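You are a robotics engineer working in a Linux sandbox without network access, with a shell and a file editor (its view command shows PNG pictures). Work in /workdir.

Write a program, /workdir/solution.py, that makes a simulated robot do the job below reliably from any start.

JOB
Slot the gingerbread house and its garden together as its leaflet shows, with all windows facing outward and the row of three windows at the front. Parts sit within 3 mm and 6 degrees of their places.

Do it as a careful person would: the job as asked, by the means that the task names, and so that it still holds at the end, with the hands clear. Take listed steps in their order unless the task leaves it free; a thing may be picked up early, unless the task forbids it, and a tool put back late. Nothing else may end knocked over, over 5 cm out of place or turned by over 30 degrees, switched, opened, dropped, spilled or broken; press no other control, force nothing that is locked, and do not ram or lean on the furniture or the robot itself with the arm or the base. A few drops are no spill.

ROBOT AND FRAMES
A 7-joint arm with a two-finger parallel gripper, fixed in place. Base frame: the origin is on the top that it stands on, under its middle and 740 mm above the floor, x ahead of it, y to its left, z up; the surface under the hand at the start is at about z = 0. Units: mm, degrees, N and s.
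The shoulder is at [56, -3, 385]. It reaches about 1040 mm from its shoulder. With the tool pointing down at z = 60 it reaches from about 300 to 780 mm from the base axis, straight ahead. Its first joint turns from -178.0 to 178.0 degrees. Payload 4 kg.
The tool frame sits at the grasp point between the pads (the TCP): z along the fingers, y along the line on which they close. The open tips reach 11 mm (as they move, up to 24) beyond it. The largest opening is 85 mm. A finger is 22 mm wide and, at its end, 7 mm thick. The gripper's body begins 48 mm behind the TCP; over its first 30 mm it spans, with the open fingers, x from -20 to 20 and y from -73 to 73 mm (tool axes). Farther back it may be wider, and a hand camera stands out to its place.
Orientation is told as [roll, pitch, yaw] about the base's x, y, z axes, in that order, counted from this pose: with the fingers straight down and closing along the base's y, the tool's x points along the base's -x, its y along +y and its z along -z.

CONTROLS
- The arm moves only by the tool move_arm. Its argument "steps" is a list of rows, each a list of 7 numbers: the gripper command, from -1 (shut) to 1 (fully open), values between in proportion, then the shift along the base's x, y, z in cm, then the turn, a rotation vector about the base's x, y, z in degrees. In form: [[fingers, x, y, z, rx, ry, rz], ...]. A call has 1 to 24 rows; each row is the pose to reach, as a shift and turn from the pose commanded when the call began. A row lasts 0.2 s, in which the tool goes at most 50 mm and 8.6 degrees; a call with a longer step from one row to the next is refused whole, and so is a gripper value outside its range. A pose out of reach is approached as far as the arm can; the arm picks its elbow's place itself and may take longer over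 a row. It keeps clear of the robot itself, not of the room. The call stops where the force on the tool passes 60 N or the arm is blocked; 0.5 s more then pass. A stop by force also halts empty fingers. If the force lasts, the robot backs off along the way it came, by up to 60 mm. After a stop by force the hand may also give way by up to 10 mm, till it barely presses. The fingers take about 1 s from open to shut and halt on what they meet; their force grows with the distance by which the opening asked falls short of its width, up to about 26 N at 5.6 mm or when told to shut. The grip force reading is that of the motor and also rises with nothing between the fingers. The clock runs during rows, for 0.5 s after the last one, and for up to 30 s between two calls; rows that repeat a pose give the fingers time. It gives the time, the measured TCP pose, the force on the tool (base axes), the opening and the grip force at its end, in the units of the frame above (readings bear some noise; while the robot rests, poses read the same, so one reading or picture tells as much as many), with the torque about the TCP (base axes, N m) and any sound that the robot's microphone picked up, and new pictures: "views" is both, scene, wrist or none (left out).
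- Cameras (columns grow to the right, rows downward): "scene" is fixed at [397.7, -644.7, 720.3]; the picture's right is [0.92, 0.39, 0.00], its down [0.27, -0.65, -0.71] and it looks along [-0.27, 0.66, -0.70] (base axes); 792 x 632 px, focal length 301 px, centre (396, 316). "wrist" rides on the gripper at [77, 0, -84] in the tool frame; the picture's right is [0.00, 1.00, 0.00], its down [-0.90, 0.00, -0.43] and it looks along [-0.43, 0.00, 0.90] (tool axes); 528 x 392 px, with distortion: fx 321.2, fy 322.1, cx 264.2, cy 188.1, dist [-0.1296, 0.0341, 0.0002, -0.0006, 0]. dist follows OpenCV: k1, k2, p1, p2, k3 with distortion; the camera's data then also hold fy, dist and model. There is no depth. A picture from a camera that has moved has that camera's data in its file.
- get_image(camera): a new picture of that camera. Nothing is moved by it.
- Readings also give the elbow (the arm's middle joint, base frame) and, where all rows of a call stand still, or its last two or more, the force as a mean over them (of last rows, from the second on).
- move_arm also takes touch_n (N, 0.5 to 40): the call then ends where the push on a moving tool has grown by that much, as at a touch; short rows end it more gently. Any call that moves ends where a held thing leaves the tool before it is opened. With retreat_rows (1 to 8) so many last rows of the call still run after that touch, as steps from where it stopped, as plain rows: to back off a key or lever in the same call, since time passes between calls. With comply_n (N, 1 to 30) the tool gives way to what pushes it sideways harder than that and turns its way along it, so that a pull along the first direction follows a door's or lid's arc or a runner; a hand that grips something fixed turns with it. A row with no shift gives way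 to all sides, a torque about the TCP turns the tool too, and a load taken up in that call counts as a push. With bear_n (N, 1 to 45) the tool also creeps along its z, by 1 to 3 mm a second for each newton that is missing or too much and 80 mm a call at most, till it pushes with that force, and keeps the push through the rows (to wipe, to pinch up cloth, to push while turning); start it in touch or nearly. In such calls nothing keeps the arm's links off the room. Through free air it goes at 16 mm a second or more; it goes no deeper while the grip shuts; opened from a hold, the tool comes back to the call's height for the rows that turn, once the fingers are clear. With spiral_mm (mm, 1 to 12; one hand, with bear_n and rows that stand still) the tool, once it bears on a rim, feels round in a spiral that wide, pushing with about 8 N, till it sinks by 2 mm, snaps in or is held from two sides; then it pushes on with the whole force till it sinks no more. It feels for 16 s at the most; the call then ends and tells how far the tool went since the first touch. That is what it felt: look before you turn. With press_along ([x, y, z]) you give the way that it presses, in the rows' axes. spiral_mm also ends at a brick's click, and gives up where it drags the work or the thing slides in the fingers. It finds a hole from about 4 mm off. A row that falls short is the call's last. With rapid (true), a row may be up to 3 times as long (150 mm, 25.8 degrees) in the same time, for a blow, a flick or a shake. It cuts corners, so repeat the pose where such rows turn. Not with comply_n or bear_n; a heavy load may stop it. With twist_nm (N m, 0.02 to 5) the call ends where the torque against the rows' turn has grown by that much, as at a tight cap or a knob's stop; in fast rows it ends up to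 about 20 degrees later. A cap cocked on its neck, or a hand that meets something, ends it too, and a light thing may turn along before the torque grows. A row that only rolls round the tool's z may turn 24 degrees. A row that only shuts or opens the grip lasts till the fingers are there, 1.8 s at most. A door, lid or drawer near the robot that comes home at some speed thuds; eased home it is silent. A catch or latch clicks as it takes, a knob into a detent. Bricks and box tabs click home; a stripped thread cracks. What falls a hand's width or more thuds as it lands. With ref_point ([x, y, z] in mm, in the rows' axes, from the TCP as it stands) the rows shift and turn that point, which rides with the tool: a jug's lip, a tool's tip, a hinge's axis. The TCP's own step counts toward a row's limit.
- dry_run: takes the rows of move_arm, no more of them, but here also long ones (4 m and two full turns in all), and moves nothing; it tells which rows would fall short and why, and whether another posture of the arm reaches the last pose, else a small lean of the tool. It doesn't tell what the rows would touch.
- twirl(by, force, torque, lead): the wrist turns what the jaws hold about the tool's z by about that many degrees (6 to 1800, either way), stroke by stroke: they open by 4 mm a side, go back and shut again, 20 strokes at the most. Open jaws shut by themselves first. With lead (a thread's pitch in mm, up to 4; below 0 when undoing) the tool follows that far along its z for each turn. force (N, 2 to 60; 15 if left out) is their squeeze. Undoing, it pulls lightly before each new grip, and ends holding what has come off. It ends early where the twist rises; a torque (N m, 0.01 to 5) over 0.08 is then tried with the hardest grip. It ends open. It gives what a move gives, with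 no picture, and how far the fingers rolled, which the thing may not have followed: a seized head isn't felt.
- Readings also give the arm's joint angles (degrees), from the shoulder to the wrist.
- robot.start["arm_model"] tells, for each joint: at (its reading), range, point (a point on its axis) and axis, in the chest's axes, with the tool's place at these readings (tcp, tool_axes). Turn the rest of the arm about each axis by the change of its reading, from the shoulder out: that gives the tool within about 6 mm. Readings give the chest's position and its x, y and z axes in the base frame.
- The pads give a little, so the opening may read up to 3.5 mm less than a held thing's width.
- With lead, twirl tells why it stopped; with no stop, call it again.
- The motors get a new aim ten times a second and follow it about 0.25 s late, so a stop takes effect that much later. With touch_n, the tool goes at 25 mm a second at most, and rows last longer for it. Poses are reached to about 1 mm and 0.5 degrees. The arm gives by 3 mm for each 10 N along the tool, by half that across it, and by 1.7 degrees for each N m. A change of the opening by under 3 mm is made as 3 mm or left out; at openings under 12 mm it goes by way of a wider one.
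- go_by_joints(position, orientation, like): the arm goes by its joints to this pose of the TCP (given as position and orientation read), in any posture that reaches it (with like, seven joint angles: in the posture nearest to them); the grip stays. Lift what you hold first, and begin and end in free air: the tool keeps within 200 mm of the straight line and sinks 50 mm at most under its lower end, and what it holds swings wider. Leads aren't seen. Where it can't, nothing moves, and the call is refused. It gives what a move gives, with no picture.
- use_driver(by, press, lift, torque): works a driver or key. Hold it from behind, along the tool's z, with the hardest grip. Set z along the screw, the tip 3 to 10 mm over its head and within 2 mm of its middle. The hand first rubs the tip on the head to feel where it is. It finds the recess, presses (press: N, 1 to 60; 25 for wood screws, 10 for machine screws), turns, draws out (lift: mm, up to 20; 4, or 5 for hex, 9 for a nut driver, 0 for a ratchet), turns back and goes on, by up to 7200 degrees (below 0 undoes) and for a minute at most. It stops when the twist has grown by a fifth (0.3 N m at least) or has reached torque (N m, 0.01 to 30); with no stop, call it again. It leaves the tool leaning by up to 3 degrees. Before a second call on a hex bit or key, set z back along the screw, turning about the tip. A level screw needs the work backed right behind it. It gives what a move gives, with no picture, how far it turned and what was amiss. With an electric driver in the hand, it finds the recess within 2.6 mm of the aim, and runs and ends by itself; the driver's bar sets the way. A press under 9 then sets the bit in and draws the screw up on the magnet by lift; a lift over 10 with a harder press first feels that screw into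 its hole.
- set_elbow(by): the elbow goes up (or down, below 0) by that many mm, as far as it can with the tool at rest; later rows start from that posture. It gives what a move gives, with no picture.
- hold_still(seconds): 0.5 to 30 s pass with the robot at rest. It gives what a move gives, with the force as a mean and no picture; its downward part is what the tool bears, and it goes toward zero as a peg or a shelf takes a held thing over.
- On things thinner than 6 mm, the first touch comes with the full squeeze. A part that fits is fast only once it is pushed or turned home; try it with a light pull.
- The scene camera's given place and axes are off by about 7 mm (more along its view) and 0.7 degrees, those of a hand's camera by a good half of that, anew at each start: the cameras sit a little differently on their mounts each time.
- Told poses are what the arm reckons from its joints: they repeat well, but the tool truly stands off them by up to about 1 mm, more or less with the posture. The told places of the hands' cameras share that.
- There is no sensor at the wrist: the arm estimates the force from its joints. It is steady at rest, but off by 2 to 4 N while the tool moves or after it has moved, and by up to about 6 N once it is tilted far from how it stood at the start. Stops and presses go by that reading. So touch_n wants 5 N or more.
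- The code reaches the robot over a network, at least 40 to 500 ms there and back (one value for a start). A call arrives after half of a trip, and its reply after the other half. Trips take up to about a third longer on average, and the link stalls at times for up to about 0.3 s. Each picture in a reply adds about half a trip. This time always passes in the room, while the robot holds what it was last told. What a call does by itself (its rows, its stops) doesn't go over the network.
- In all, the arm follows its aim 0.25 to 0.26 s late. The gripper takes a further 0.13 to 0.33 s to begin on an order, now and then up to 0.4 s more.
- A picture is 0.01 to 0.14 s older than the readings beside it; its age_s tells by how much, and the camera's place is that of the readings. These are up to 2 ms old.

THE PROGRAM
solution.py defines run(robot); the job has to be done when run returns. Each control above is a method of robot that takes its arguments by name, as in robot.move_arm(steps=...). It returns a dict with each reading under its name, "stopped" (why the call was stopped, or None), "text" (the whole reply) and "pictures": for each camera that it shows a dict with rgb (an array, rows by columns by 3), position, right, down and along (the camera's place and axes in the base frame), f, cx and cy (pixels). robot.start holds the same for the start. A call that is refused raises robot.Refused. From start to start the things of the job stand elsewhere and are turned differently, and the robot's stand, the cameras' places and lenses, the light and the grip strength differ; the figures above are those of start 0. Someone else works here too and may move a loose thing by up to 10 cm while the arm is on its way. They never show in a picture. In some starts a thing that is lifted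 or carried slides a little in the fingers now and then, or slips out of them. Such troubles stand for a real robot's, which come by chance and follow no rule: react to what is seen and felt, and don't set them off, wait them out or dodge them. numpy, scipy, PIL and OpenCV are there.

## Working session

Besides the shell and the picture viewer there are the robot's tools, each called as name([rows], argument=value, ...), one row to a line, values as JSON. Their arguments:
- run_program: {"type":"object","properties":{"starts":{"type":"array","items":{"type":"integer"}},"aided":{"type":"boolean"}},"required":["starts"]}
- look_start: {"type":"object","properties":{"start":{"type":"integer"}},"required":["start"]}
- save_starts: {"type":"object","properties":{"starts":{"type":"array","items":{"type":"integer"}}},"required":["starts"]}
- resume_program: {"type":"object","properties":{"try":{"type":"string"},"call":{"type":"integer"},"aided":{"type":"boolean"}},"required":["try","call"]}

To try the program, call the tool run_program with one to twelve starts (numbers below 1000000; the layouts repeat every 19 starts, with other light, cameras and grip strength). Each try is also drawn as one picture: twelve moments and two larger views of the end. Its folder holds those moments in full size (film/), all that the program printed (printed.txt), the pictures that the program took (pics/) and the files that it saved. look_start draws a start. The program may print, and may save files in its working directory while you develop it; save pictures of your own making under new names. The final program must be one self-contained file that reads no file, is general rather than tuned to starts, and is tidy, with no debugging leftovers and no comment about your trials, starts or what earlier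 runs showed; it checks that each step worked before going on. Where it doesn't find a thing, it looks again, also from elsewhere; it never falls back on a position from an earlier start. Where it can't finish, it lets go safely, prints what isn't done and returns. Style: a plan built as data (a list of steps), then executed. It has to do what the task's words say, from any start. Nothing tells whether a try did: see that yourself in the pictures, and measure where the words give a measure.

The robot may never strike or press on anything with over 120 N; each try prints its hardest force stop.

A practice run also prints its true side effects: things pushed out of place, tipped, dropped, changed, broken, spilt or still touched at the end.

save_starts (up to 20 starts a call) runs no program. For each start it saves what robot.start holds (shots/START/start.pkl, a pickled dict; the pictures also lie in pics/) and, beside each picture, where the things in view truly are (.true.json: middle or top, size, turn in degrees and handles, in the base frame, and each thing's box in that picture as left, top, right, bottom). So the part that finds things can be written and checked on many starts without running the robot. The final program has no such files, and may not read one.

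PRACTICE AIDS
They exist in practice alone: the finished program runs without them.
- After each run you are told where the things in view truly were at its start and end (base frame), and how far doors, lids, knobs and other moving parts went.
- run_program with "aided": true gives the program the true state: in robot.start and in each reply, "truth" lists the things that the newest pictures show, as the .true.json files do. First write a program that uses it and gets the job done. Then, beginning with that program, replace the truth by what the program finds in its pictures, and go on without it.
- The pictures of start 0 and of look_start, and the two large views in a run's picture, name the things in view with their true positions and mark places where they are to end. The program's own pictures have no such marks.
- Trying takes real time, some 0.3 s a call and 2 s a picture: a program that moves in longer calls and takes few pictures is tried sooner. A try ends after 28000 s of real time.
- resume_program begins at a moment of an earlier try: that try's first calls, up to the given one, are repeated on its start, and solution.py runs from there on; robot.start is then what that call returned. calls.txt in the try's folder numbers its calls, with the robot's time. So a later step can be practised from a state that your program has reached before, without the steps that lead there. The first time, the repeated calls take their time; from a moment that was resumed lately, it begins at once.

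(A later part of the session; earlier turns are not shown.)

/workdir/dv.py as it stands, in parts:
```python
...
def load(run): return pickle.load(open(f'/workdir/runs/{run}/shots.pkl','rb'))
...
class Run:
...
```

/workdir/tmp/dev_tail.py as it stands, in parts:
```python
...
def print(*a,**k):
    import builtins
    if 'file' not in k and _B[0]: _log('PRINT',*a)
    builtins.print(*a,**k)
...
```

run_program(starts=[83,102,121,140,178,1059,1136,1082,1022,1047,1155,1158], aided=true)

```text
start 83: the program ran to its end; ended at 1307 s after 667 calls; force stops 0; side effects: gb lamp broken; picture: runs/046_start83/film.png
truly, at the start (base frame, mm): gingerbread base middle [124.0, 378.0, 12.0], turned 137.0 degrees; gingerbread gable middle [336.0, 43.0, 95.0], turned 135.0 degrees; gingerbread gable middle [226.0, 154.0, 95.0], turned 135.0 degrees; gingerbread front wall middle [405.0, 109.0, 60.0], turned 135.0 degrees; gingerbread back wall middle [292.0, 222.0, 60.0], turned 135.0 degrees; gingerbread roof middle [-52.0, 570.0, 14.0], turned 135.0 degrees; chimney stack middle [326.0, 421.0, 15.0], turned -63.0 degrees; wafer chimney pot middle [-9.0, 666.0, 15.0], turned -108.0 degrees; biscuit railing middle [536.0, 211.0, 24.0], turned 135.0 degrees; gingerbread roof middle [-130.0, 494.0, 14.0], turned 136.0 degrees; chimney stack middle [-148.0, 704.0, 15.0], turned 122.0 degrees; wafer chimney pot middle [-219.0, 582.0, 15.0], turned -121.0 degrees; biscuit railing middle [466.0, 282.0, 24.0], turned 135.0 degrees; iced biscuit door middle [395.0, 353.0, 39.0], turned 135.0 degrees; gingerbread bay window middle [-6.0, 744.0, 28.0], turned 112.0 degrees; tree trunk biscuit middle [451.0, 190.0, 43.0], turned 135.0 degrees
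truly, at the end (base frame, mm): gingerbread base middle [124.0, 378.0, 12.0], turned 138.0 degrees; gingerbread gable middle [137.0, 313.0, 102.0], turned -132.0 degrees; gingerbread gable middle [57.0, 385.0, 102.0], turned -132.0 degrees; gingerbread front wall middle [129.0, 385.0, 79.0], turned 138.0 degrees; gingerbread back wall middle [64.0, 314.0, 79.0], turned -42.0 degrees; gingerbread roof middle [69.0, 318.0, 161.0], turned -42.0 degrees; chimney stack middle [137.0, 314.0, 192.0], turned -42.0 degrees; wafer chimney pot middle [137.0, 314.0, 211.0], turned -76.0 degrees; biscuit railing middle [153.0, 482.0, 31.0], turned -42.0 degrees; gingerbread roof middle [125.0, 379.0, 161.0], turned 138.0 degrees; chimney stack middle [57.0, 386.0, 192.0], turned 138.0 degrees; wafer chimney pot middle [57.0, 387.0, 211.0], turned -77.0 degrees; biscuit railing middle [203.0, 436.0, 31.0], turned -43.0 degrees; iced biscuit door middle [118.0, 409.0, 46.0], turned 138.0 degrees; gingerbread bay window middle [156.0, 382.0, 40.0], turned 138.0 degrees; tree trunk biscuit middle [224.0, 366.0, 50.0], turned 138.0 degrees
back roof: it isn't where it was
placed 18 calls 667 pics 263 sim 1307.2 real 1629 cpu 120

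start 102: the program ran to its end; ended at 1254 s after 679 calls; force stops 0; side effects: none; picture: runs/046_start102/film.png
truly, at the start (base frame, mm): gingerbread base middle [124.0, 378.0, 12.0], turned 138.0 degrees; gingerbread gable middle [336.0, 43.0, 95.0], turned 135.0 degrees; gingerbread gable middle [226.0, 154.0, 95.0], turned 135.0 degrees; gingerbread front wall middle [405.0, 109.0, 60.0], turned 135.0 degrees; gingerbread back wall middle [292.0, 222.0, 60.0], turned 135.0 degrees; gingerbread roof middle [-52.0, 570.0, 14.0], turned 135.0 degrees; chimney stack middle [326.0, 421.0, 15.0], turned -63.0 degrees; wafer chimney pot middle [-10.0, 666.0, 15.0], turned -108.0 degrees; biscuit railing middle [536.0, 211.0, 24.0], turned 135.0 degrees; gingerbread roof middle [-130.0, 494.0, 14.0], turned 136.0 degrees; chimney stack middle [-149.0, 704.0, 15.0], turned 122.0 degrees; wafer chimney pot middle [-219.0, 582.0, 15.0], turned -121.0 degrees; biscuit railing middle [466.0, 282.0, 24.0], turned 135.0 degrees; iced biscuit door middle [395.0, 353.0, 39.0], turned 135.0 degrees; gingerbread bay window middle [-6.0, 744.0, 28.0], turned 112.0 degrees; tree trunk biscuit middle [451.0, 190.0, 43.0], turned 135.0 degrees
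truly, at the end (base frame, mm): gingerbread base middle [124.0, 378.0, 12.0], turned 138.0 degrees; gingerbread gable middle [137.0, 313.0, 102.0], turned -133.0 degrees; gingerbread gable middle [57.0, 386.0, 102.0], turned -133.0 degrees; gingerbread front wall middle [130.0, 385.0, 79.0], turned 138.0 degrees; gingerbread back wall middle [64.0, 314.0, 79.0], turned -43.0 degrees; gingerbread roof middle [69.0, 319.0, 161.0], turned -43.0 degrees; chimney stack middle [137.0, 313.0, 192.0], turned -42.0 degrees; wafer chimney pot middle [137.0, 313.0, 211.0], turned -143.0 degrees; biscuit railing middle [204.0, 436.0, 31.0], turned -43.0 degrees; gingerbread roof middle [125.0, 380.0, 161.0], turned 137.0 degrees; chimney stack middle [58.0, 386.0, 192.0], turned 137.0 degrees; biscuit railing middle [153.0, 482.0, 31.0], turned -43.0 degrees; iced biscuit door middle [117.0, 410.0, 46.0], turned 137.0 degrees; gingerbread bay window middle [156.0, 382.0, 40.0], turned 138.0 degrees; tree trunk biscuit middle [224.0, 366.0, 50.0], turned 138.0 degrees; tree crown biscuit middle [224.0, 366.0, 64.0], turned -132.0 degrees
right stack: it isn't where it was
placed 18 calls 679 pics 248 sim 1254.1 real 1508 cpu 105

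start 121: the program ran to its end; ended at 1300 s after 682 calls; force stops 0; side effects: none; picture: runs/046_start121/film.png
truly, at the start (base frame, mm): gingerbread base middle [124.0, 378.0, 12.0], turned 138.0 degrees; gingerbread gable middle [336.0, 43.0, 95.0], turned 135.0 degrees; gingerbread gable middle [226.0, 154.0, 95.0], turned 135.0 degrees; gingerbread front wall middle [405.0, 109.0, 60.0], turned 135.0 degrees; gingerbread back wall middle [292.0, 222.0, 60.0], turned 135.0 degrees; gingerbread roof middle [-52.0, 570.0, 14.0], turned 135.0 degrees; chimney stack middle [326.0, 421.0, 15.0], turned -63.0 degrees; wafer chimney pot middle [-10.0, 666.0, 15.0], turned -108.0 degrees; biscuit railing middle [536.0, 211.0, 24.0], turned 135.0 degrees; gingerbread roof middle [-130.0, 494.0, 14.0], turned 136.0 degrees; chimney stack middle [-149.0, 704.0, 15.0], turned 122.0 degrees; wafer chimney pot middle [-219.0, 582.0, 15.0], turned -121.0 degrees; biscuit railing middle [466.0, 282.0, 24.0], turned 135.0 degrees; iced biscuit door middle [395.0, 353.0, 39.0], turned 135.0 degrees; gingerbread bay window middle [-6.0, 744.0, 28.0], turned 112.0 degrees; tree trunk biscuit middle [451.0, 190.0, 43.0], turned 135.0 degrees
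truly, at the end (base frame, mm): gingerbread base middle [124.0, 378.0, 12.0], turned 138.0 degrees; gingerbread gable middle [137.0, 312.0, 102.0], turned -132.0 degrees; gingerbread gable middle [57.0, 385.0, 102.0], turned -132.0 degrees; gingerbread front wall middle [130.0, 384.0, 79.0], turned 138.0 degrees; gingerbread back wall middle [65.0, 313.0, 79.0], turned -42.0 degrees; gingerbread roof middle [70.0, 318.0, 161.0], turned -42.0 degrees; chimney stack middle [137.0, 313.0, 192.0], turned -42.0 degrees; wafer chimney pot middle [58.0, 385.0, 211.0], turned -121.0 degrees; biscuit railing middle [153.0, 482.0, 31.0], turned -42.0 degrees; gingerbread roof middle [125.0, 380.0, 161.0], turned 138.0 degrees; chimney stack middle [57.0, 386.0, 192.0], turned 138.0 degrees; wafer chimney pot middle [137.0, 314.0, 211.0], turned -81.0 degrees; biscuit railing middle [204.0, 436.0, 31.0], turned -42.0 degrees; iced biscuit door middle [117.0, 410.0, 46.0], turned 138.0 degrees; gingerbread bay window middle [156.0, 382.0, 40.0], turned 138.0 degrees; tree trunk biscuit middle [224.0, 365.0, 50.0], turned 138.0 degrees
placed 18 calls 682 pics 286 sim 1299.9 real 1588 cpu 121

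start 140: the program ran to its end; ended at 1316 s after 631 calls; force stops 0; side effects: none; picture: runs/046_start140/film.png
truly, at the start (base frame, mm): gingerbread base middle [124.0, 378.0, 12.0], turned 137.0 degrees; gingerbread gable middle [336.0, 43.0, 95.0], turned 135.0 degrees; gingerbread gable middle [226.0, 154.0, 95.0], turned 135.0 degrees; gingerbread front wall middle [405.0, 109.0, 60.0], turned 135.0 degrees; gingerbread back wall middle [292.0, 222.0, 60.0], turned 135.0 degrees; gingerbread roof middle [-52.0, 570.0, 14.0], turned 135.0 degrees; chimney stack middle [326.0, 421.0, 15.0], turned -63.0 degrees; wafer chimney pot middle [-9.0, 666.0, 15.0], turned -108.0 degrees; biscuit railing middle [536.0, 211.0, 24.0], turned 135.0 degrees; gingerbread roof middle [-130.0, 494.0, 14.0], turned 136.0 degrees; chimney stack middle [-148.0, 704.0, 15.0], turned 122.0 degrees; wafer chimney pot middle [-219.0, 582.0, 15.0], turned -121.0 degrees; biscuit railing middle [466.0, 282.0, 24.0], turned 135.0 degrees; iced biscuit door middle [395.0, 353.0, 39.0], turned 135.0 degrees; gingerbread bay window middle [-6.0, 744.0, 28.0], turned 112.0 degrees; tree trunk biscuit middle [451.0, 190.0, 43.0], turned 135.0 degrees
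truly, at the end (base frame, mm): gingerbread base middle [124.0, 378.0, 12.0], turned 138.0 degrees; gingerbread gable middle [136.0, 312.0, 102.0], turned -132.0 degrees; gingerbread gable middle [57.0, 385.0, 102.0], turned -132.0 degrees; gingerbread front wall middle [129.0, 385.0, 79.0], turned 137.0 degrees; gingerbread back wall middle [64.0, 313.0, 79.0], turned -43.0 degrees; gingerbread roof middle [69.0, 318.0, 161.0], turned -43.0 degrees; chimney stack middle [136.0, 313.0, 192.0], turned -42.0 degrees; wafer chimney pot middle [56.0, 386.0, 211.0], turned -109.0 degrees; biscuit railing middle [153.0, 482.0, 31.0], turned -43.0 degrees; gingerbread roof middle [124.0, 379.0, 161.0], turned 137.0 degrees; chimney stack middle [56.0, 385.0, 192.0], turned 138.0 degrees; wafer chimney pot middle [136.0, 313.0, 211.0], turned -64.0 degrees; biscuit railing middle [203.0, 436.0, 31.0], turned -42.0 degrees; iced biscuit door middle [117.0, 410.0, 46.0], turned 138.0 degrees; gingerbread bay window middle [156.0, 382.0, 40.0], turned 138.0 degrees; tree trunk biscuit middle [224.0, 365.0, 50.0], turned 137.0 degrees
placed 18 calls 631 pics 236 sim 1315.9 real 1582 cpu 97

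start 178: the program ran to its end; ended at 1203 s after 628 calls; force stops 0; side effects: none; picture: runs/046_start178/film.png
truly, at the start (base frame, mm): gingerbread base middle [124.0, 378.0, 12.0], turned 138.0 degrees; gingerbread gable middle [336.0, 43.0, 95.0], turned 135.0 degrees; gingerbread gable middle [226.0, 154.0, 95.0], turned 135.0 degrees; gingerbread front wall middle [405.0, 109.0, 60.0], turned 135.0 degrees; gingerbread back wall middle [292.0, 222.0, 60.0], turned 135.0 degrees; gingerbread roof middle [-52.0, 570.0, 14.0], turned 135.0 degrees; chimney stack middle [326.0, 421.0, 15.0], turned -63.0 degrees; wafer chimney pot middle [-10.0, 666.0, 15.0], turned -108.0 degrees; biscuit railing middle [536.0, 211.0, 24.0], turned 135.0 degrees; gingerbread roof middle [-130.0, 494.0, 14.0], turned 136.0 degrees; chimney stack middle [-149.0, 704.0, 15.0], turned 122.0 degrees; wafer chimney pot middle [-219.0, 582.0, 15.0], turned -121.0 degrees; biscuit railing middle [466.0, 282.0, 24.0], turned 135.0 degrees; iced biscuit door middle [395.0, 353.0, 39.0], turned 135.0 degrees; gingerbread bay window middle [-6.0, 744.0, 28.0], turned 112.0 degrees; tree trunk biscuit middle [451.0, 190.0, 43.0], turned 135.0 degrees
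truly, at the end (base frame, mm): gingerbread base middle [124.0, 378.0, 12.0], turned 138.0 degrees; gingerbread gable middle [137.0, 312.0, 102.0], turned -132.0 degrees; gingerbread gable middle [57.0, 385.0, 102.0], turned -132.0 degrees; gingerbread front wall middle [129.0, 385.0, 79.0], turned 138.0 degrees; gingerbread back wall middle [64.0, 313.0, 79.0], turned -43.0 degrees; gingerbread roof middle [69.0, 318.0, 161.0], turned -42.0 degrees; chimney stack middle [137.0, 312.0, 192.0], turned -42.0 degrees; wafer chimney pot middle [56.0, 386.0, 211.0], turned -58.0 degrees; biscuit railing middle [204.0, 436.0, 31.0], turned -42.0 degrees; gingerbread roof middle [125.0, 379.0, 161.0], turned 138.0 degrees; chimney stack middle [57.0, 386.0, 192.0], turned 138.0 degrees; wafer chimney pot middle [137.0, 313.0, 211.0], turned -73.0 degrees; biscuit railing middle [153.0, 482.0, 31.0], turned -42.0 degrees; iced biscuit door middle [117.0, 410.0, 46.0], turned 138.0 degrees; gingerbread bay window middle [156.0, 382.0, 40.0], turned 137.0 degrees; tree trunk biscuit middle [224.0, 365.0, 50.0], turned 137.0 degrees
placed 18 calls 628 pics 257 sim 1203.0 real 1542 cpu 111

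start 1059: the program ran to its end; ended at 1305 s after 593 calls; force stops 0; side effects: none; picture: runs/046_start1059/film.png
truly, at the start (base frame, mm): gingerbread base middle [331.0, 289.0, 12.0], turned 86.0 degrees; gingerbread gable middle [256.0, -133.0, 95.0], turned 83.0 degrees; gingerbread gable middle [275.0, 22.0, 95.0], turned 83.0 degrees; gingerbread front wall middle [350.0, -147.0, 60.0], turned 83.0 degrees; gingerbread back wall middle [369.0, 12.0, 60.0], turned 83.0 degrees; gingerbread roof middle [356.0, 524.0, 14.0], turned 94.0 degrees; chimney stack middle [484.0, 484.0, 15.0], turned 70.0 degrees; wafer chimney pot middle [313.0, 633.0, 15.0], turned 104.0 degrees; biscuit railing middle [511.0, -186.0, 24.0], turned 83.0 degrees; gingerbread roof middle [216.0, 560.0, 14.0], turned 88.0 degrees; chimney stack middle [533.0, 286.0, 15.0], turned 1.0 degrees; wafer chimney pot middle [462.0, 626.0, 15.0], turned 105.0 degrees; biscuit railing middle [523.0, -87.0, 24.0], turned 83.0 degrees; iced biscuit door middle [535.0, 12.0, 39.0], turned 83.0 degrees; gingerbread bay window middle [495.0, 696.0, 28.0], turned 17.0 degrees; tree trunk biscuit middle [442.0, -133.0, 43.0], turned 83.0 degrees
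truly, at the end (base frame, mm): gingerbread base middle [331.0, 289.0, 12.0], turned 86.0 degrees; gingerbread gable middle [287.0, 238.0, 102.0], turned 176.0 degrees; gingerbread gable middle [295.0, 346.0, 102.0], turned -4.0 degrees; gingerbread front wall middle [339.0, 288.0, 79.0], turned 86.0 degrees; gingerbread back wall middle [243.0, 297.0, 79.0], turned -94.0 degrees; gingerbread roof middle [250.0, 296.0, 161.0], turned -94.0 degrees; chimney stack middle [287.0, 239.0, 192.0], turned 86.0 degrees; wafer chimney pot middle [295.0, 345.0, 211.0], turned 104.0 degrees; biscuit railing middle [431.0, 330.0, 31.0], turned -94.0 degrees; gingerbread roof middle [332.0, 289.0, 161.0], turned 86.0 degrees; chimney stack middle [295.0, 346.0, 192.0], turned -94.0 degrees; wafer chimney pot middle [287.0, 239.0, 211.0], turned 90.0 degrees; biscuit railing middle [426.0, 262.0, 31.0], turned -94.0 degrees; iced biscuit door middle [352.0, 313.0, 46.0], turned 87.0 degrees; gingerbread bay window middle [354.0, 266.0, 40.0], turned 86.0 degrees; tree trunk biscuit middle [383.0, 203.0, 50.0], turned 86.0 degrees
placed 18 calls 593 pics 243 sim 1305.0 real 1582 cpu 100

start 1136: the program ran to its end; ended at 1178 s after 613 calls; force stops 0; side effects: none; picture: runs/046_start1136/film.png
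truly, at the start (base frame, mm): gingerbread base middle [392.0, -131.0, 12.0], turned 45.0 degrees; gingerbread gable middle [23.0, -297.0, 95.0], turned 27.0 degrees; gingerbread gable middle [162.0, -225.0, 95.0], turned 27.0 degrees; gingerbread front wall middle [65.0, -382.0, 60.0], turned 27.0 degrees; gingerbread back wall middle [207.0, -308.0, 60.0], turned 27.0 degrees; gingerbread roof middle [557.0, 50.0, 14.0], turned 45.0 degrees; chimney stack middle [609.0, -79.0, 15.0], turned -56.0 degrees; wafer chimney pot middle [645.0, -129.0, 15.0], turned -21.0 degrees; biscuit railing middle [124.0, -538.0, 24.0], turned 27.0 degrees; gingerbread roof middle [482.0, 122.0, 14.0], turned -130.0 degrees; chimney stack middle [762.0, 34.0, 15.0], turned 93.0 degrees; wafer chimney pot middle [712.0, 77.0, 15.0], turned -146.0 degrees; biscuit railing middle [212.0, -492.0, 24.0], turned 27.0 degrees; iced biscuit door middle [301.0, -446.0, 39.0], turned 27.0 degrees; gingerbread bay window middle [653.0, -23.0, 28.0], turned -40.0 degrees; tree trunk biscuit middle [129.0, -451.0, 43.0], turned 27.0 degrees
truly, at the end (base frame, mm): gingerbread base middle [392.0, -131.0, 12.0], turned 45.0 degrees; gingerbread gable middle [326.0, -141.0, 102.0], turned 135.0 degrees; gingerbread gable middle [403.0, -65.0, 102.0], turned 135.0 degrees; gingerbread front wall middle [399.0, -137.0, 79.0], turned 45.0 degrees; gingerbread back wall middle [331.0, -68.0, 79.0], turned -135.0 degrees; gingerbread roof middle [394.0, -132.0, 161.0], turned 45.0 degrees; chimney stack middle [404.0, -65.0, 192.0], turned -135.0 degrees; wafer chimney pot middle [404.0, -65.0, 211.0], turned -33.0 degrees; biscuit railing middle [446.0, -213.0, 31.0], turned 45.0 degrees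; gingerbread roof middle [335.0, -74.0, 161.0], turned -135.0 degrees; chimney stack middle [327.0, -141.0, 192.0], turned 45.0 degrees; wafer chimney pot middle [327.0, -140.0, 211.0], turned -169.0 degrees; biscuit railing middle [495.0, -165.0, 31.0], turned -135.0 degrees; iced biscuit door middle [424.0, -125.0, 46.0], turned 45.0 degrees; gingerbread bay window middle [395.0, -163.0, 40.0], turned 45.0 degrees; tree trunk biscuit middle [375.0, -230.0, 50.0], turned 45.0 degrees
placed 18 calls 613 pics 233 sim 1178.3 real 1482 cpu 97

start 1082: the program ran to its end; ended at 1286 s after 657 calls; force stops 0; side effects: none; picture: runs/046_start1082/film.png
truly, at the start (base frame, mm): gingerbread base middle [191.0, 332.0, 12.0], turned 134.0 degrees; gingerbread gable middle [439.0, -85.0, 95.0], turned 143.0 degrees; gingerbread gable middle [315.0, 10.0, 95.0], turned 143.0 degrees; gingerbread front wall middle [498.0, -10.0, 60.0], turned 143.0 degrees; gingerbread back wall middle [371.0, 87.0, 60.0], turned 143.0 degrees; gingerbread roof middle [75.0, 591.0, 14.0], turned 139.0 degrees; chimney stack middle [322.0, 458.0, 15.0], turned -6.0 degrees; wafer chimney pot middle [-41.0, 639.0, 15.0], turned -1.0 degrees; biscuit railing middle [614.0, 109.0, 24.0], turned 143.0 degrees; gingerbread roof middle [-70.0, 443.0, 14.0], turned 143.0 degrees; chimney stack middle [171.0, 641.0, 15.0], turned 39.0 degrees; wafer chimney pot middle [-43.0, 539.0, 15.0], turned -59.0 degrees; biscuit railing middle [534.0, 170.0, 24.0], turned 143.0 degrees; iced biscuit door middle [454.0, 230.0, 39.0], turned 143.0 degrees; gingerbread bay window middle [-18.0, 712.0, 28.0], turned 143.0 degrees; tree trunk biscuit middle [533.0, 77.0, 43.0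], turned 143.0 degrees
truly, at the end (base frame, mm): gingerbread base middle [191.0, 332.0, 12.0], turned 134.0 degrees; gingerbread gable middle [200.0, 265.0, 102.0], turned -136.0 degrees; gingerbread gable middle [125.0, 343.0, 102.0], turned -136.0 degrees; gingerbread front wall middle [197.0, 337.0, 79.0], turned 134.0 degrees; gingerbread back wall middle [128.0, 271.0, 79.0], turned -46.0 degrees; gingerbread roof middle [133.0, 276.0, 161.0], turned -46.0 degrees; chimney stack middle [200.0, 265.0, 192.0], turned -47.0 degrees; wafer chimney pot middle [200.0, 265.0, 211.0], turned -13.0 degrees; biscuit railing middle [227.0, 434.0, 31.0], turned -46.0 degrees; gingerbread roof middle [192.0, 333.0, 161.0], turned 134.0 degrees; chimney stack middle [125.0, 344.0, 192.0], turned -47.0 degrees; wafer chimney pot middle [125.0, 344.0, 211.0], turned -52.0 degrees; biscuit railing middle [275.0, 384.0, 31.0], turned 134.0 degrees; iced biscuit door middle [187.0, 364.0, 46.0], turned 134.0 degrees; gingerbread bay window middle [224.0, 334.0, 40.0], turned 133.0 degrees; tree trunk biscuit middle [290.0, 313.0, 50.0], turned 134.0 degrees
back roof: it isn't where it was
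placed 18 calls 657 pics 238 sim 1285.6 real 1559 cpu 99

start 1022: the program ran to its end; ended at 1275 s after 646 calls; force stops 0; side effects: none; picture: runs/046_start1022/film.png
truly, at the start (base frame, mm): gingerbread base middle [392.0, -131.0, 12.0], turned 45.0 degrees; gingerbread gable middle [23.0, -297.0, 95.0], turned 27.0 degrees; gingerbread gable middle [162.0, -225.0, 95.0], turned 27.0 degrees; gingerbread front wall middle [65.0, -382.0, 60.0], turned 27.0 degrees; gingerbread back wall middle [207.0, -308.0, 60.0], turned 27.0 degrees; gingerbread roof middle [557.0, 50.0, 14.0], turned 45.0 degrees; chimney stack middle [609.0, -79.0, 15.0], turned -56.0 degrees; wafer chimney pot middle [645.0, -129.0, 15.0], turned -21.0 degrees; biscuit railing middle [124.0, -538.0, 24.0], turned 27.0 degrees; gingerbread roof middle [482.0, 122.0, 14.0], turned -130.0 degrees; chimney stack middle [762.0, 34.0, 15.0], turned 93.0 degrees; wafer chimney pot middle [712.0, 77.0, 15.0], turned -146.0 degrees; biscuit railing middle [212.0, -492.0, 24.0], turned 27.0 degrees; iced biscuit door middle [301.0, -446.0, 39.0], turned 27.0 degrees; gingerbread bay window middle [653.0, -23.0, 28.0], turned -40.0 degrees; tree trunk biscuit middle [129.0, -451.0, 43.0], turned 27.0 degrees
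truly, at the end (base frame, mm): gingerbread base middle [393.0, -131.0, 12.0], turned 45.0 degrees; gingerbread gable middle [326.0, -140.0, 102.0], turned 135.0 degrees; gingerbread gable middle [402.0, -64.0, 102.0], turned 135.0 degrees; gingerbread front wall middle [398.0, -136.0, 79.0], turned 45.0 degrees; gingerbread back wall middle [330.0, -68.0, 79.0], turned -135.0 degrees; gingerbread roof middle [394.0, -131.0, 161.0], turned 45.0 degrees; chimney stack middle [327.0, -140.0, 192.0], turned -135.0 degrees; wafer chimney pot middle [327.0, -141.0, 211.0], turned -30.0 degrees; biscuit railing middle [446.0, -213.0, 31.0], turned 45.0 degrees; gingerbread roof middle [335.0, -73.0, 161.0], turned -135.0 degrees; chimney stack middle [403.0, -64.0, 192.0], turned 45.0 degrees; wafer chimney pot middle [403.0, -64.0, 211.0], turned -168.0 degrees; biscuit railing middle [495.0, -165.0, 31.0], turned 45.0 degrees; iced biscuit door middle [424.0, -126.0, 46.0], turned 45.0 degrees; gingerbread bay window middle [395.0, -163.0, 40.0], turned 45.0 degrees; tree trunk biscuit middle [377.0, -232.0, 50.0], turned 45.0 degrees
placed 18 calls 646 pics 283 sim 1274.7 real 1619 cpu 121

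start 1047: the program ran to its end; ended at 1238 s after 608 calls; force stops 0; side effects: none; picture: runs/046_start1047/film.png
truly, at the start (base frame, mm): gingerbread base middle [410.0, -156.0, 12.0], turned 40.0 degrees; gingerbread gable middle [6.0, -352.0, 95.0], turned 49.0 degrees; gingerbread gable middle [108.0, -234.0, 95.0], turned 49.0 degrees; gingerbread front wall middle [76.0, -416.0, 60.0], turned 49.0 degrees; gingerbread back wall middle [181.0, -295.0, 60.0], turned 49.0 degrees; gingerbread roof middle [570.0, 52.0, 14.0], turned 45.0 degrees; chimney stack middle [669.0, -91.0, 15.0], turned 5.0 degrees; wafer chimney pot middle [767.0, 81.0, 15.0], turned 8.0 degrees; biscuit railing middle [188.0, -539.0, 24.0], turned 49.0 degrees; gingerbread roof middle [522.0, 141.0, 14.0], turned -137.0 degrees; chimney stack middle [624.0, -42.0, 15.0], turned -103.0 degrees; wafer chimney pot middle [757.0, -17.0, 15.0], turned 78.0 degrees; biscuit railing middle [254.0, -463.0, 24.0], turned 49.0 degrees; iced biscuit door middle [319.0, -388.0, 39.0], turned 49.0 degrees; gingerbread bay window middle [674.0, 32.0, 28.0], turned 91.0 degrees; tree trunk biscuit middle [161.0, -456.0, 43.0], turned 49.0 degrees
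truly, at the end (base frame, mm): gingerbread base middle [410.0, -156.0, 12.0], turned 40.0 degrees; gingerbread gable middle [343.0, -160.0, 102.0], turned 130.0 degrees; gingerbread gable middle [425.0, -90.0, 102.0], turned 131.0 degrees; gingerbread front wall middle [415.0, -162.0, 79.0], turned 41.0 degrees; gingerbread back wall middle [353.0, -89.0, 79.0], turned -139.0 degrees; gingerbread roof middle [410.0, -157.0, 161.0], turned 41.0 degrees; chimney stack middle [425.0, -91.0, 192.0], turned 40.0 degrees; wafer chimney pot middle [425.0, -91.0, 211.0], turned 71.0 degrees; biscuit railing middle [509.0, -197.0, 31.0], turned -140.0 degrees; gingerbread roof middle [357.0, -94.0, 161.0], turned -139.0 degrees; chimney stack middle [343.0, -160.0, 192.0], turned -140.0 degrees; wafer chimney pot middle [343.0, -160.0, 211.0], turned 53.0 degrees; biscuit railing middle [457.0, -242.0, 31.0], turned 40.0 degrees; iced biscuit door middle [442.0, -153.0, 46.0], turned 40.0 degrees; gingerbread bay window middle [410.0, -188.0, 40.0], turned 41.0 degrees; tree trunk biscuit middle [385.0, -253.0, 50.0], turned 40.0 degrees
left railing: it doesn't sit in its place
placed 18 calls 608 pics 251 sim 1237.6 real 1554 cpu 103

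start 1155: the program ran to its end; ended at 1308 s after 591 calls; force stops 0; side effects: none; picture: runs/046_start1155/film.png
truly, at the start (base frame, mm): gingerbread base middle [392.0, -131.0, 12.0], turned 45.0 degrees; gingerbread gable middle [23.0, -297.0, 95.0], turned 27.0 degrees; gingerbread gable middle [162.0, -225.0, 95.0], turned 27.0 degrees; gingerbread front wall middle [65.0, -382.0, 60.0], turned 27.0 degrees; gingerbread back wall middle [207.0, -308.0, 60.0], turned 27.0 degrees; gingerbread roof middle [557.0, 50.0, 14.0], turned 45.0 degrees; chimney stack middle [609.0, -79.0, 15.0], turned -56.0 degrees; wafer chimney pot middle [645.0, -129.0, 15.0], turned -21.0 degrees; biscuit railing middle [124.0, -538.0, 24.0], turned 27.0 degrees; gingerbread roof middle [482.0, 122.0, 14.0], turned -130.0 degrees; chimney stack middle [762.0, 34.0, 15.0], turned 93.0 degrees; wafer chimney pot middle [712.0, 77.0, 15.0], turned -146.0 degrees; biscuit railing middle [212.0, -492.0, 24.0], turned 27.0 degrees; iced biscuit door middle [301.0, -446.0, 39.0], turned 27.0 degrees; gingerbread bay window middle [653.0, -23.0, 28.0], turned -40.0 degrees; tree trunk biscuit middle [129.0, -451.0, 43.0], turned 27.0 degrees
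truly, at the end (base frame, mm): gingerbread base middle [393.0, -131.0, 12.0], turned 45.0 degrees; gingerbread gable middle [326.0, -141.0, 102.0], turned 135.0 degrees; gingerbread gable middle [403.0, -65.0, 102.0], turned 135.0 degrees; gingerbread front wall middle [399.0, -137.0, 79.0], turned 45.0 degrees; gingerbread back wall middle [331.0, -68.0, 79.0], turned -135.0 degrees; gingerbread roof middle [394.0, -132.0, 161.0], turned 45.0 degrees; chimney stack middle [403.0, -65.0, 192.0], turned -135.0 degrees; wafer chimney pot middle [404.0, -65.0, 211.0], turned -38.0 degrees; biscuit railing middle [495.0, -165.0, 31.0], turned -135.0 degrees; gingerbread roof middle [335.0, -74.0, 161.0], turned -135.0 degrees; chimney stack middle [327.0, -141.0, 192.0], turned 45.0 degrees; wafer chimney pot middle [327.0, -141.0, 211.0], turned -174.0 degrees; biscuit railing middle [446.0, -213.0, 31.0], turned 45.0 degrees; iced biscuit door middle [424.0, -126.0, 46.0], turned 45.0 degrees; gingerbread bay window middle [395.0, -163.0, 40.0], turned 45.0 degrees; tree trunk biscuit middle [376.0, -230.0, 50.0], turned 45.0 degrees
placed 18 calls 591 pics 234 sim 1307.5 real 1517 cpu 106

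start 1158: the program ran to its end; ended at 1323 s after 640 calls; force stops 0; side effects: none; picture: runs/046_start1158/film.png
truly, at the start (base frame, mm): gingerbread base middle [191.0, 332.0, 12.0], turned 134.0 degrees; gingerbread gable middle [439.0, -85.0, 95.0], turned 143.0 degrees; gingerbread gable middle [315.0, 10.0, 95.0], turned 143.0 degrees; gingerbread front wall middle [498.0, -10.0, 60.0], turned 143.0 degrees; gingerbread back wall middle [371.0, 87.0, 60.0], turned 143.0 degrees; gingerbread roof middle [75.0, 591.0, 14.0], turned 139.0 degrees; chimney stack middle [322.0, 458.0, 15.0], turned -6.0 degrees; wafer chimney pot middle [-41.0, 639.0, 15.0], turned -1.0 degrees; biscuit railing middle [614.0, 109.0, 24.0], turned 143.0 degrees; gingerbread roof middle [-70.0, 443.0, 14.0], turned 143.0 degrees; chimney stack middle [171.0, 641.0, 15.0], turned 39.0 degrees; wafer chimney pot middle [-43.0, 539.0, 15.0], turned -59.0 degrees; biscuit railing middle [534.0, 170.0, 24.0], turned 143.0 degrees; iced biscuit door middle [454.0, 230.0, 39.0], turned 143.0 degrees; gingerbread bay window middle [-18.0, 712.0, 28.0], turned 143.0 degrees; tree trunk biscuit middle [533.0, 77.0, 43.0], turned 143.0 degrees
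truly, at the end (base frame, mm): gingerbread base middle [191.0, 332.0, 12.0], turned 134.0 degrees; gingerbread gable middle [200.0, 266.0, 102.0], turned -136.0 degrees; gingerbread gable middle [125.0, 344.0, 102.0], turned -136.0 degrees; gingerbread front wall middle [198.0, 339.0, 79.0], turned 134.0 degrees; gingerbread back wall middle [127.0, 271.0, 79.0], turned -46.0 degrees; gingerbread roof middle [133.0, 276.0, 161.0], turned -46.0 degrees; chimney stack middle [200.0, 267.0, 192.0], turned -46.0 degrees; wafer chimney pot middle [200.0, 267.0, 211.0], turned -7.0 degrees; biscuit railing middle [274.0, 385.0, 31.0], turned -46.0 degrees; gingerbread roof middle [192.0, 334.0, 161.0], turned 134.0 degrees; chimney stack middle [125.0, 345.0, 192.0], turned -46.0 degrees; biscuit railing middle [227.0, 434.0, 31.0], turned -46.0 degrees; iced biscuit door middle [187.0, 364.0, 46.0], turned 134.0 degrees; gingerbread bay window middle [224.0, 334.0, 40.0], turned 134.0 degrees; tree trunk biscuit middle [290.0, 313.0, 50.0], turned 134.0 degrees; tree crown biscuit middle [289.0, 313.0, 64.0], turned -137.0 degrees
front roof: it isn't where it was
right railing: it has slid in the fingers
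placed 18 calls 640 pics 264 sim 1323.0 real 1641 cpu 108
```

```bash
cd /workdir; awk '/choose lamp/,0' runs/046_start83/dev.txt | cut -c1-220; python - <<'E'
exec(open('/workdir/dv.py').read())
log=pickle.load(open('runs/046_start83/log.pkl','rb'));r=Run('046_start83');c=r.snap['lamp post']['call']
for i,(n,k,o) in enumerate(log):
    if i>=c: print(i+1,n[:4],o['time_s'],o['position'],o['orientation'],o['wrist_force'],o['moment'],o['width'],o['grasp_force'],'j3',o['joint angles'][2],o.get('shot',''),[l for l in o['text'].split('\n') if 'sound' in l or 'heard' in l])
E
```

```text
[602|246|1191] choose lamp post [-298.97  569.99   57.37] 0.0s
[605|247|1197]   track lamp0.86/43 [-0.63 -0.39  0.02 -0.74 -0.11  3.13]
[608|248|1203]   track lamp0.86/82 [ 0.67  0.19 -0.03 -0.52 -0.35  0.2 ]
[609|249|1205]   track lamp0.90/132 [ 0.01  0.1   0.51 -0.35 -0.33 -1.21]
[634|249|1247]   squeeze 4.8 1.9 16.0 tilt 19 20.5
[635|250|1248]   held lamp0.72/105 [ 0.49 -0.14 -0.04  0.06 -0.36  0.  ] F 2.1 h 16.6 Wz -0.4
[639|251|1257]   held lamp0.65/106 [ 0.25  0.04 -0.14  0.17 -0.28  0.09] F 2.1 h 44.4 Wz 1.7
[639|251|1257]   seat base0.74/351 off [-0.06 -0.15 44.07  0.65 -0.34 -0.15]
[640|252|1259]   held lamp0.60/105 [ 0.3  -0.18 -0.12  0.   -0.2   0.01] F 2.8 h 14.7 Wz 1.6
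[640|252|1259]   seat base0.73/395 off [ 0.44 -0.46 14.57  0.   -0.04  0.18]
[641|253|1261]   held lamp0.61/105 [ 0.33 -0.6  -0.17 -0.23 -0.24 -0.03] F 1.7 h 14.5 Wz 0.9
[641|253|1261]   seat base0.73/390 off [ 0.57 -0.24 14.64 -0.27 -0.1   0.16]
[642|254|1263]   held lamp0.67/105 [ 0.58 -0.37 -0.13 -0.07 -0.37  0.04] F 2.6 h 14.0 Wz 0.7
[642|254|1263]   seat base0.74/394 off [-0.21 -0.01 13.99 -0.11 -0.22  0.22]
[643|255|1264]   held lamp0.62/101 [ 0.68 -0.51 -0.11 -0.2  -0.41 -0.02] F 2.2 h 8.3 Wz 3.6
[644|256|1266]   held lamp0.28/100 [-1.04  1.12  1.65  0.16  0.32  0.03] F 2.2 h 5.1 Wz 3.8 SLID 0.65 [ 3.09 -3.08  3.96 -1.23 -1.22 -0.01]
[644|256|1266]   ENTER True
[654|258|1281]   seat base0.67/330 off 
[657|259|1286]   seat base0.72/377 off 
[657|259|1286]   sits 2 views [ 0.06  0.18  1.31  0.05 -0.12 -0.42]
[660|260|1292]   seat base0.63/342 off 
[663|261|1297]   seat base0.72/361 off 
[666|262|1304]   seat base0.63/246 off 
[666|262|1304]   sits 3 views [-0.14 -0.1   1.48 -0.27  0.09 -0.81]
[666|262|1304] PLACED lamp post lamp0.69/140 [-0.14 -0.1   1.48 -0.27  0.09 -0.81]
[667|262|1307] PRINT placed 18 calls 667 pics 263 sim 1307.2 real 1629 cpu 120
603 move 1191.9 [175.5, 574.5, 198.7] [-0.1, -14.3, -132.5] [-1.3, -1.9, -0.7] [0.05, -0.17, 0.05] 0.0 29.0 j3 -0.4  []
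604 move 1195.7 [-218.9, 552.9, 239.8] [-0.2, -9.1, 167.1] [-1.5, -1.1, -0.3] [0.12, -0.32, -0.04] 0.0 29.5 j3 -2.2  []
605 move 1196.8 [-218.9, 552.7, 239.0] [-0.1, -9.2, 167.2] [-1.8, -1.2, -0.4] [0.15, -0.34, -0.05] 0.0 28.8 j3 -2.3 247 []
606 move 1198.7 [-218.9, 552.7, 239.1] [-0.1, -9.2, 167.2] [-1.8, -1.2, -0.5] [0.17, -0.38, -0.04] 30.9 0.1 j3 -2.3  []
607 move 1201.8 [-294.2, 575.8, 174.9] [0.7, -19.5, -142.2] [0.6, -0.3, -0.6] [-0.21, 0.01, 0.15] 30.9 0.1 j3 -19.5  []
608 move 1202.8 [-294.4, 575.7, 175.2] [0.7, -19.6, -142.2] [0.4, -0.8, -0.4] [-0.15, -0.04, -0.01] 30.9 0.1 j3 -19.4 248 []
609 move 1205.0 [-293.8, 573.8, 110.6] [0.4, -19.3, -142.1] [-1.8, -1.6, -1.3] [0.0, -0.3, 0.06] 30.9 0.1 j3 -18.9 249 []
610 move 1207.7 [-293.7, 574.0, 111.0] [0.0, -19.5, -141.9] [-1.8, -1.2, -1.4] [0.0, -0.18, 0.07] 20.7 0.0 j3 -19.1  []
611 move 1209.4 [-293.7, 574.0, 110.9] [0.0, -19.5, -141.9] [-1.7, -1.2, -1.5] [0.01, -0.16, 0.1] 30.9 0.1 j3 -19.1  []
612 move 1211.6 [-293.7, 574.0, 110.9] [0.0, -19.5, -141.9] [-1.8, -1.2, -1.4] [0.02, -0.17, 0.07] 16.7 0.0 j3 -19.1  []
613 move 1213.2 [-293.7, 573.9, 110.9] [0.0, -19.5, -141.9] [-1.8, -1.2, -1.4] [0.02, -0.15, 0.06] 30.9 0.2 j3 -19.1  []
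614 move 1215.3 [-293.7, 574.0, 110.9] [0.0, -19.5, -141.9] [-1.8, -1.2, -1.4] [0.01, -0.18, 0.07] 16.7 0.1 j3 -19.1  []
615 move 1216.9 [-293.7, 574.0, 110.9] [0.0, -19.5, -141.9] [-1.7, -1.2, -1.4] [0.02, -0.14, 0.08] 30.9 0.1 j3 -19.1  []
616 move 1218.9 [-293.7, 574.0, 110.9] [0.0, -19.5, -141.9] [-1.8, -1.2, -1.4] [0.0, -0.18, 0.06] 16.7 0.1 j3 -19.1  []
617 move 1220.5 [-293.7, 574.0, 110.9] [0.0, -19.5, -141.9] [-1.8, -1.2, -1.4] [0.01, -0.18, 0.1] 30.9 0.0 j3 -19.1  []
618 move 1222.6 [-293.7, 574.0, 110.9] [0.0, -19.5, -141.9] [-1.8, -1.2, -1.4] [0.02, -0.18, 0.08] 16.7 0.0 j3 -19.1  []
619 move 1224.2 [-293.7, 574.0, 110.8] [0.0, -19.5, -141.9] [-1.9, -1.2, -1.5] [0.01, -0.16, 0.09] 30.9 0.1 j3 -19.1  []
620 move 1226.5 [-293.7, 574.0, 110.8] [0.0, -19.5, -141.9] [-1.8, -1.2, -1.4] [0.0, -0.15, 0.06] 16.7 0.0 j3 -19.1  []
621 move 1228.1 [-293.7, 574.0, 110.8] [0.0, -19.5, -141.9] [-1.8, -1.1, -1.4] [0.0, -0.18, 0.09] 30.9 0.0 j3 -19.1  []
622 move 1230.3 [-293.7, 574.0, 110.8] [0.0, -19.5, -141.9] [-1.8, -1.2, -1.4] [0.01, -0.16, 0.06] 16.7 0.2 j3 -19.1  []
623 move 1231.9 [-293.7, 574.0, 110.7] [0.0, -19.5, -141.9] [-1.8, -1.2, -1.4] [0.01, -0.16, 0.09] 30.9 0.0 j3 -19.1  []
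624 move 1234.0 [-293.7, 574.0, 110.7] [0.0, -19.5, -141.9] [-1.8, -1.2, -1.4] [0.01, -0.18, 0.05] 16.3 1.0 j3 -19.1  []
625 move 1234.8 [-293.7, 574.0, 110.7] [0.0, -19.5, -141.9] [-1.8, -1.2, -1.4] [0.02, -0.18, 0.08] 16.3 0.8 j3 -19.1  []
626 move 1235.6 [-293.7, 574.0, 110.7] [0.0, -19.5, -141.9] [-1.7, -1.2, -1.4] [0.0, -0.17, 0.08] 16.3 0.5 j3 -19.1  []
627 move 1236.4 [-293.7, 573.9, 110.7] [0.0, -19.5, -141.9] [-1.7, -1.2, -1.4] [0.02, -0.16, 0.09] 16.3 1.0 j3 -19.1  []
628 move 1237.3 [-293.7, 574.0, 110.7] [0.0, -19.5, -141.9] [-1.7, -1.2, -1.5] [0.03, -0.16, 0.09] 16.3 0.4 j3 -19.1  []
629 move 1238.9 [-293.7, 574.0, 110.7] [0.0, -19.5, -141.9] [-1.8, -1.2, -1.5] [0.01, -0.16, 0.09] 29.9 0.0 j3 -19.1  []
630 move 1241.1 [-293.6, 574.0, 110.7] [0.0, -19.5, -141.9] [-1.8, -1.2, -1.5] [-0.01, -0.2, 0.08] 16.3 0.3 j3 -19.1  []
631 move 1242.7 [-293.6, 574.0, 110.7] [0.0, -19.5, -141.9] [-1.8, -1.2, -1.4] [0.01, -0.16, 0.08] 30.3 0.1 j3 -19.1  []
632 move 1245.0 [-293.6, 574.0, 110.7] [0.0, -19.5, -141.9] [-1.8, -1.2, -1.4] [0.02, -0.19, 0.1] 16.0 1.7 j3 -19.1  []
633 move 1245.8 [-293.6, 573.9, 110.7] [0.0, -19.5, -141.9] [-1.8, -1.2, -1.4] [0.0, -0.16, 0.08] 16.0 1.5 j3 -19.1  []
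634 move 1246.7 [-293.6, 574.0, 110.7] [0.0, -19.5, -141.9] [-1.7, -1.3, -1.4] [0.02, -0.17, 0.07] 16.0 1.9 j3 -19.1  []
635 move 1248.3 [-294.1, 573.8, 135.6] [0.0, -19.5, -141.9] [-0.7, -1.9, -0.4] [0.21, -0.14, -0.05] 16.0 2.1 j3 -19.1 250 []
636 move 1250.5 [-294.3, 573.6, 285.5] [0.0, -19.5, -141.9] [-1.5, -0.7, -1.5] [0.07, -0.17, 0.09] 16.0 2.2 j3 -26.9  []
637 move 1253.4 [12.5, 533.5, 283.1] [0.6, -16.7, -100.3] [-0.1, -1.0, 0.5] [0.0, 0.04, -0.14] 16.0 2.2 j3 -31.2  []
638 go_b 1255.7 [84.3, 490.4, 285.7] [-0.3, -19.8, -87.6] [-1.5, -2.5, 0.3] [0.3, -0.24, 0.14] 16.0 1.5 j3 -1.4  []
639 move 1257.3 [84.7, 490.0, 161.9] [-0.2, -19.9, -87.7] [-0.2, -0.6, 1.7] [0.08, -0.08, 0.14] 16.0 2.1 j3 -2.0 251 []
640 move 1259.0 [83.3, 490.3, 132.5] [0.3, -19.7, -87.4] [-1.6, -1.4, 1.6] [0.09, -0.21, 0.19] 16.0 2.8 j3 -1.9 252 []
641 move 1260.8 [82.8, 489.8, 132.5] [0.3, -19.7, -87.4] [-2.3, -2.2, 0.9] [0.22, -0.37, 0.43] 16.0 1.7 j3 -2.0 253 []
642 move 1262.7 [83.7, 489.3, 131.8] [0.3, -19.7, -87.4] [-1.7, -2.4, 0.7] [0.19, -0.28, 0.23] 16.0 2.6 j3 -2.1 254 []
643 move 1264.2 [83.6, 489.6, 126.1] [0.3, -19.7, -87.4] [-1.9, -1.1, 3.6] [0.1, -0.26, 0.32] 16.0 2.2 j3 -2.1 255 []
644 move 1265.8 [83.7, 489.4, 118.8] [0.3, -19.7, -87.4] [-0.9, -1.3, 3.8] [0.14, -0.22, 0.19] 16.0 2.2 j3 -2.1 256 []
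645 move 1268.5 [83.7, 489.4, 118.8] [0.3, -19.7, -87.4] [-1.0, -1.3, 1.9] [0.12, -0.22, 0.18] 30.9 0.1 j3 -2.1  []
646 move 1269.9 [83.5, 488.9, 163.4] [0.3, -19.6, -87.4] [-1.5, -0.7, 0.1] [-0.13, -0.1, 0.14] 30.9 0.0 j3 -1.1  []
647 move 1271.2 [83.1, 488.9, 185.3] [0.3, -19.7, -87.4] [-2.5, 0.0, 1.6] [0.01, -0.42, 0.11] 0.0 31.6 j3 -1.2  []
648 go_b 1272.2 [83.6, 490.5, 185.2] [0.3, -19.7, -87.4] [-1.9, 0.4, 1.5] [-0.24, -0.25, 0.05] 0.0 31.7 j3 -1.2  []
649 move 1273.2 [83.2, 490.1, 155.2] [0.3, -19.7, -87.4] [-1.0, -1.3, 1.5] [0.08, -0.13, 0.16] 0.0 31.3 j3 -1.3 257 []
650 move 1275.7 [83.4, 490.8, 133.8] [0.3, -19.7, -87.4] [-1.2, -0.3, 4.4] [0.04, -0.26, 0.15] 0.0 28.6 j3 -1.4  []
651 move 1276.7 [83.2, 490.9, 155.2] [0.3, -19.6, -87.4] [-1.7, -1.0, -0.4] [-0.06, -0.19, 0.03] 0.0 31.3 j3 -1.6  []
652 move 1277.6 [83.5, 490.5, 185.8] [0.3, -19.6, -87.4] [-1.7, -0.9, 2.3] [0.13, -0.2, 0.21] 0.0 31.6 j3 -1.8  []
653 go_b 1280.0 [149.1, 556.4, 243.1] [-0.5, -14.3, -132.8] [0.3, -0.8, 1.4] [-0.05, 0.06, -0.08] 0.0 31.9 j3 -0.2  []
654 move 1281.0 [148.6, 556.6, 244.1] [-0.5, -14.3, -132.6] [-0.3, -0.6, 0.5] [-0.05, 0.02, -0.03] 0.0 30.9 j3 -0.2 258 []
655 move 1282.4 [148.6, 556.5, 243.9] [-0.5, -14.3, -132.6] [-0.2, -0.5, 0.4] [-0.05, 0.03, -0.01] 0.0 31.8 j3 -0.2  []
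656 go_b 1285.3 [52.5, 572.0, 234.2] [-0.4, -14.3, -72.9] [-2.1, -1.4, 3.0] [0.27, -0.22, 0.1] 0.0 31.5 j3 -0.9  []
657 move 1286.4 [52.8, 572.0, 234.2] [-0.4, -14.2, -72.9] [-2.1, -1.4, 3.0] [0.25, -0.19, 0.08] 0.0 30.9 j3 -0.9 259 []
658 move 1288.0 [52.8, 572.0, 234.2] [-0.4, -14.2, -72.9] [-2.2, -1.4, 3.1] [0.26, -0.21, 0.1] 0.0 31.1 j3 -0.9  []
659 go_b 1291.0 [149.3, 553.9, 239.4] [-0.5, -14.3, -132.8] [-1.5, -2.3, -0.1] [0.16, -0.18, -0.08] 0.0 31.5 j3 0.2  []
660 move 1292.0 [149.0, 554.1, 239.3] [-0.5, -14.2, -132.7] [-1.5, -2.4, -0.1] [0.18, -0.19, -0.07] 0.0 31.3 j3 0.2 260 []
661 move 1293.4 [149.0, 554.1, 239.3] [-0.5, -14.2, -132.7] [-1.6, -2.4, -0.2] [0.16, -0.21, -0.09] 0.0 31.2 j3 0.2  []
662 go_b 1296.3 [52.3, 573.3, 235.7] [-0.1, -14.3, -72.6] [-1.2, -2.1, 2.2] [0.4, -0.23, 0.16] 0.0 31.2 j3 -2.5  []
663 move 1297.3 [52.7, 573.4, 236.0] [-0.1, -14.3, -72.7] [-1.1, -2.1, 2.2] [0.4, -0.24, 0.16] 0.0 31.5 j3 -2.5 261 []
664 move 1298.4 [52.7, 573.3, 235.9] [-0.1, -14.3, -72.7] [-1.1, -2.1, 2.1] [0.38, -0.26, 0.16] 0.0 31.6 j3 -2.5  []
665 go_b 1303.4 [178.7, 462.5, 240.6] [-0.4, -14.4, 167.2] [-0.3, -2.3, -0.2] [0.23, -0.07, -0.11] 0.0 30.5 j3 0.4  []
666 move 1304.4 [178.6, 462.5, 240.4] [-0.4, -14.4, 167.2] [-0.3, -2.3, -0.2] [0.25, -0.07, -0.13] 0.0 31.5 j3 0.4 262 []
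667 move 1307.2 [179.0, 462.6, 305.5] [-0.5, -14.4, 167.3] [-0.4, 0.6, -1.4] [-0.07, -0.06, 0.02] 0.0 30.7 j3 1.0  []
```

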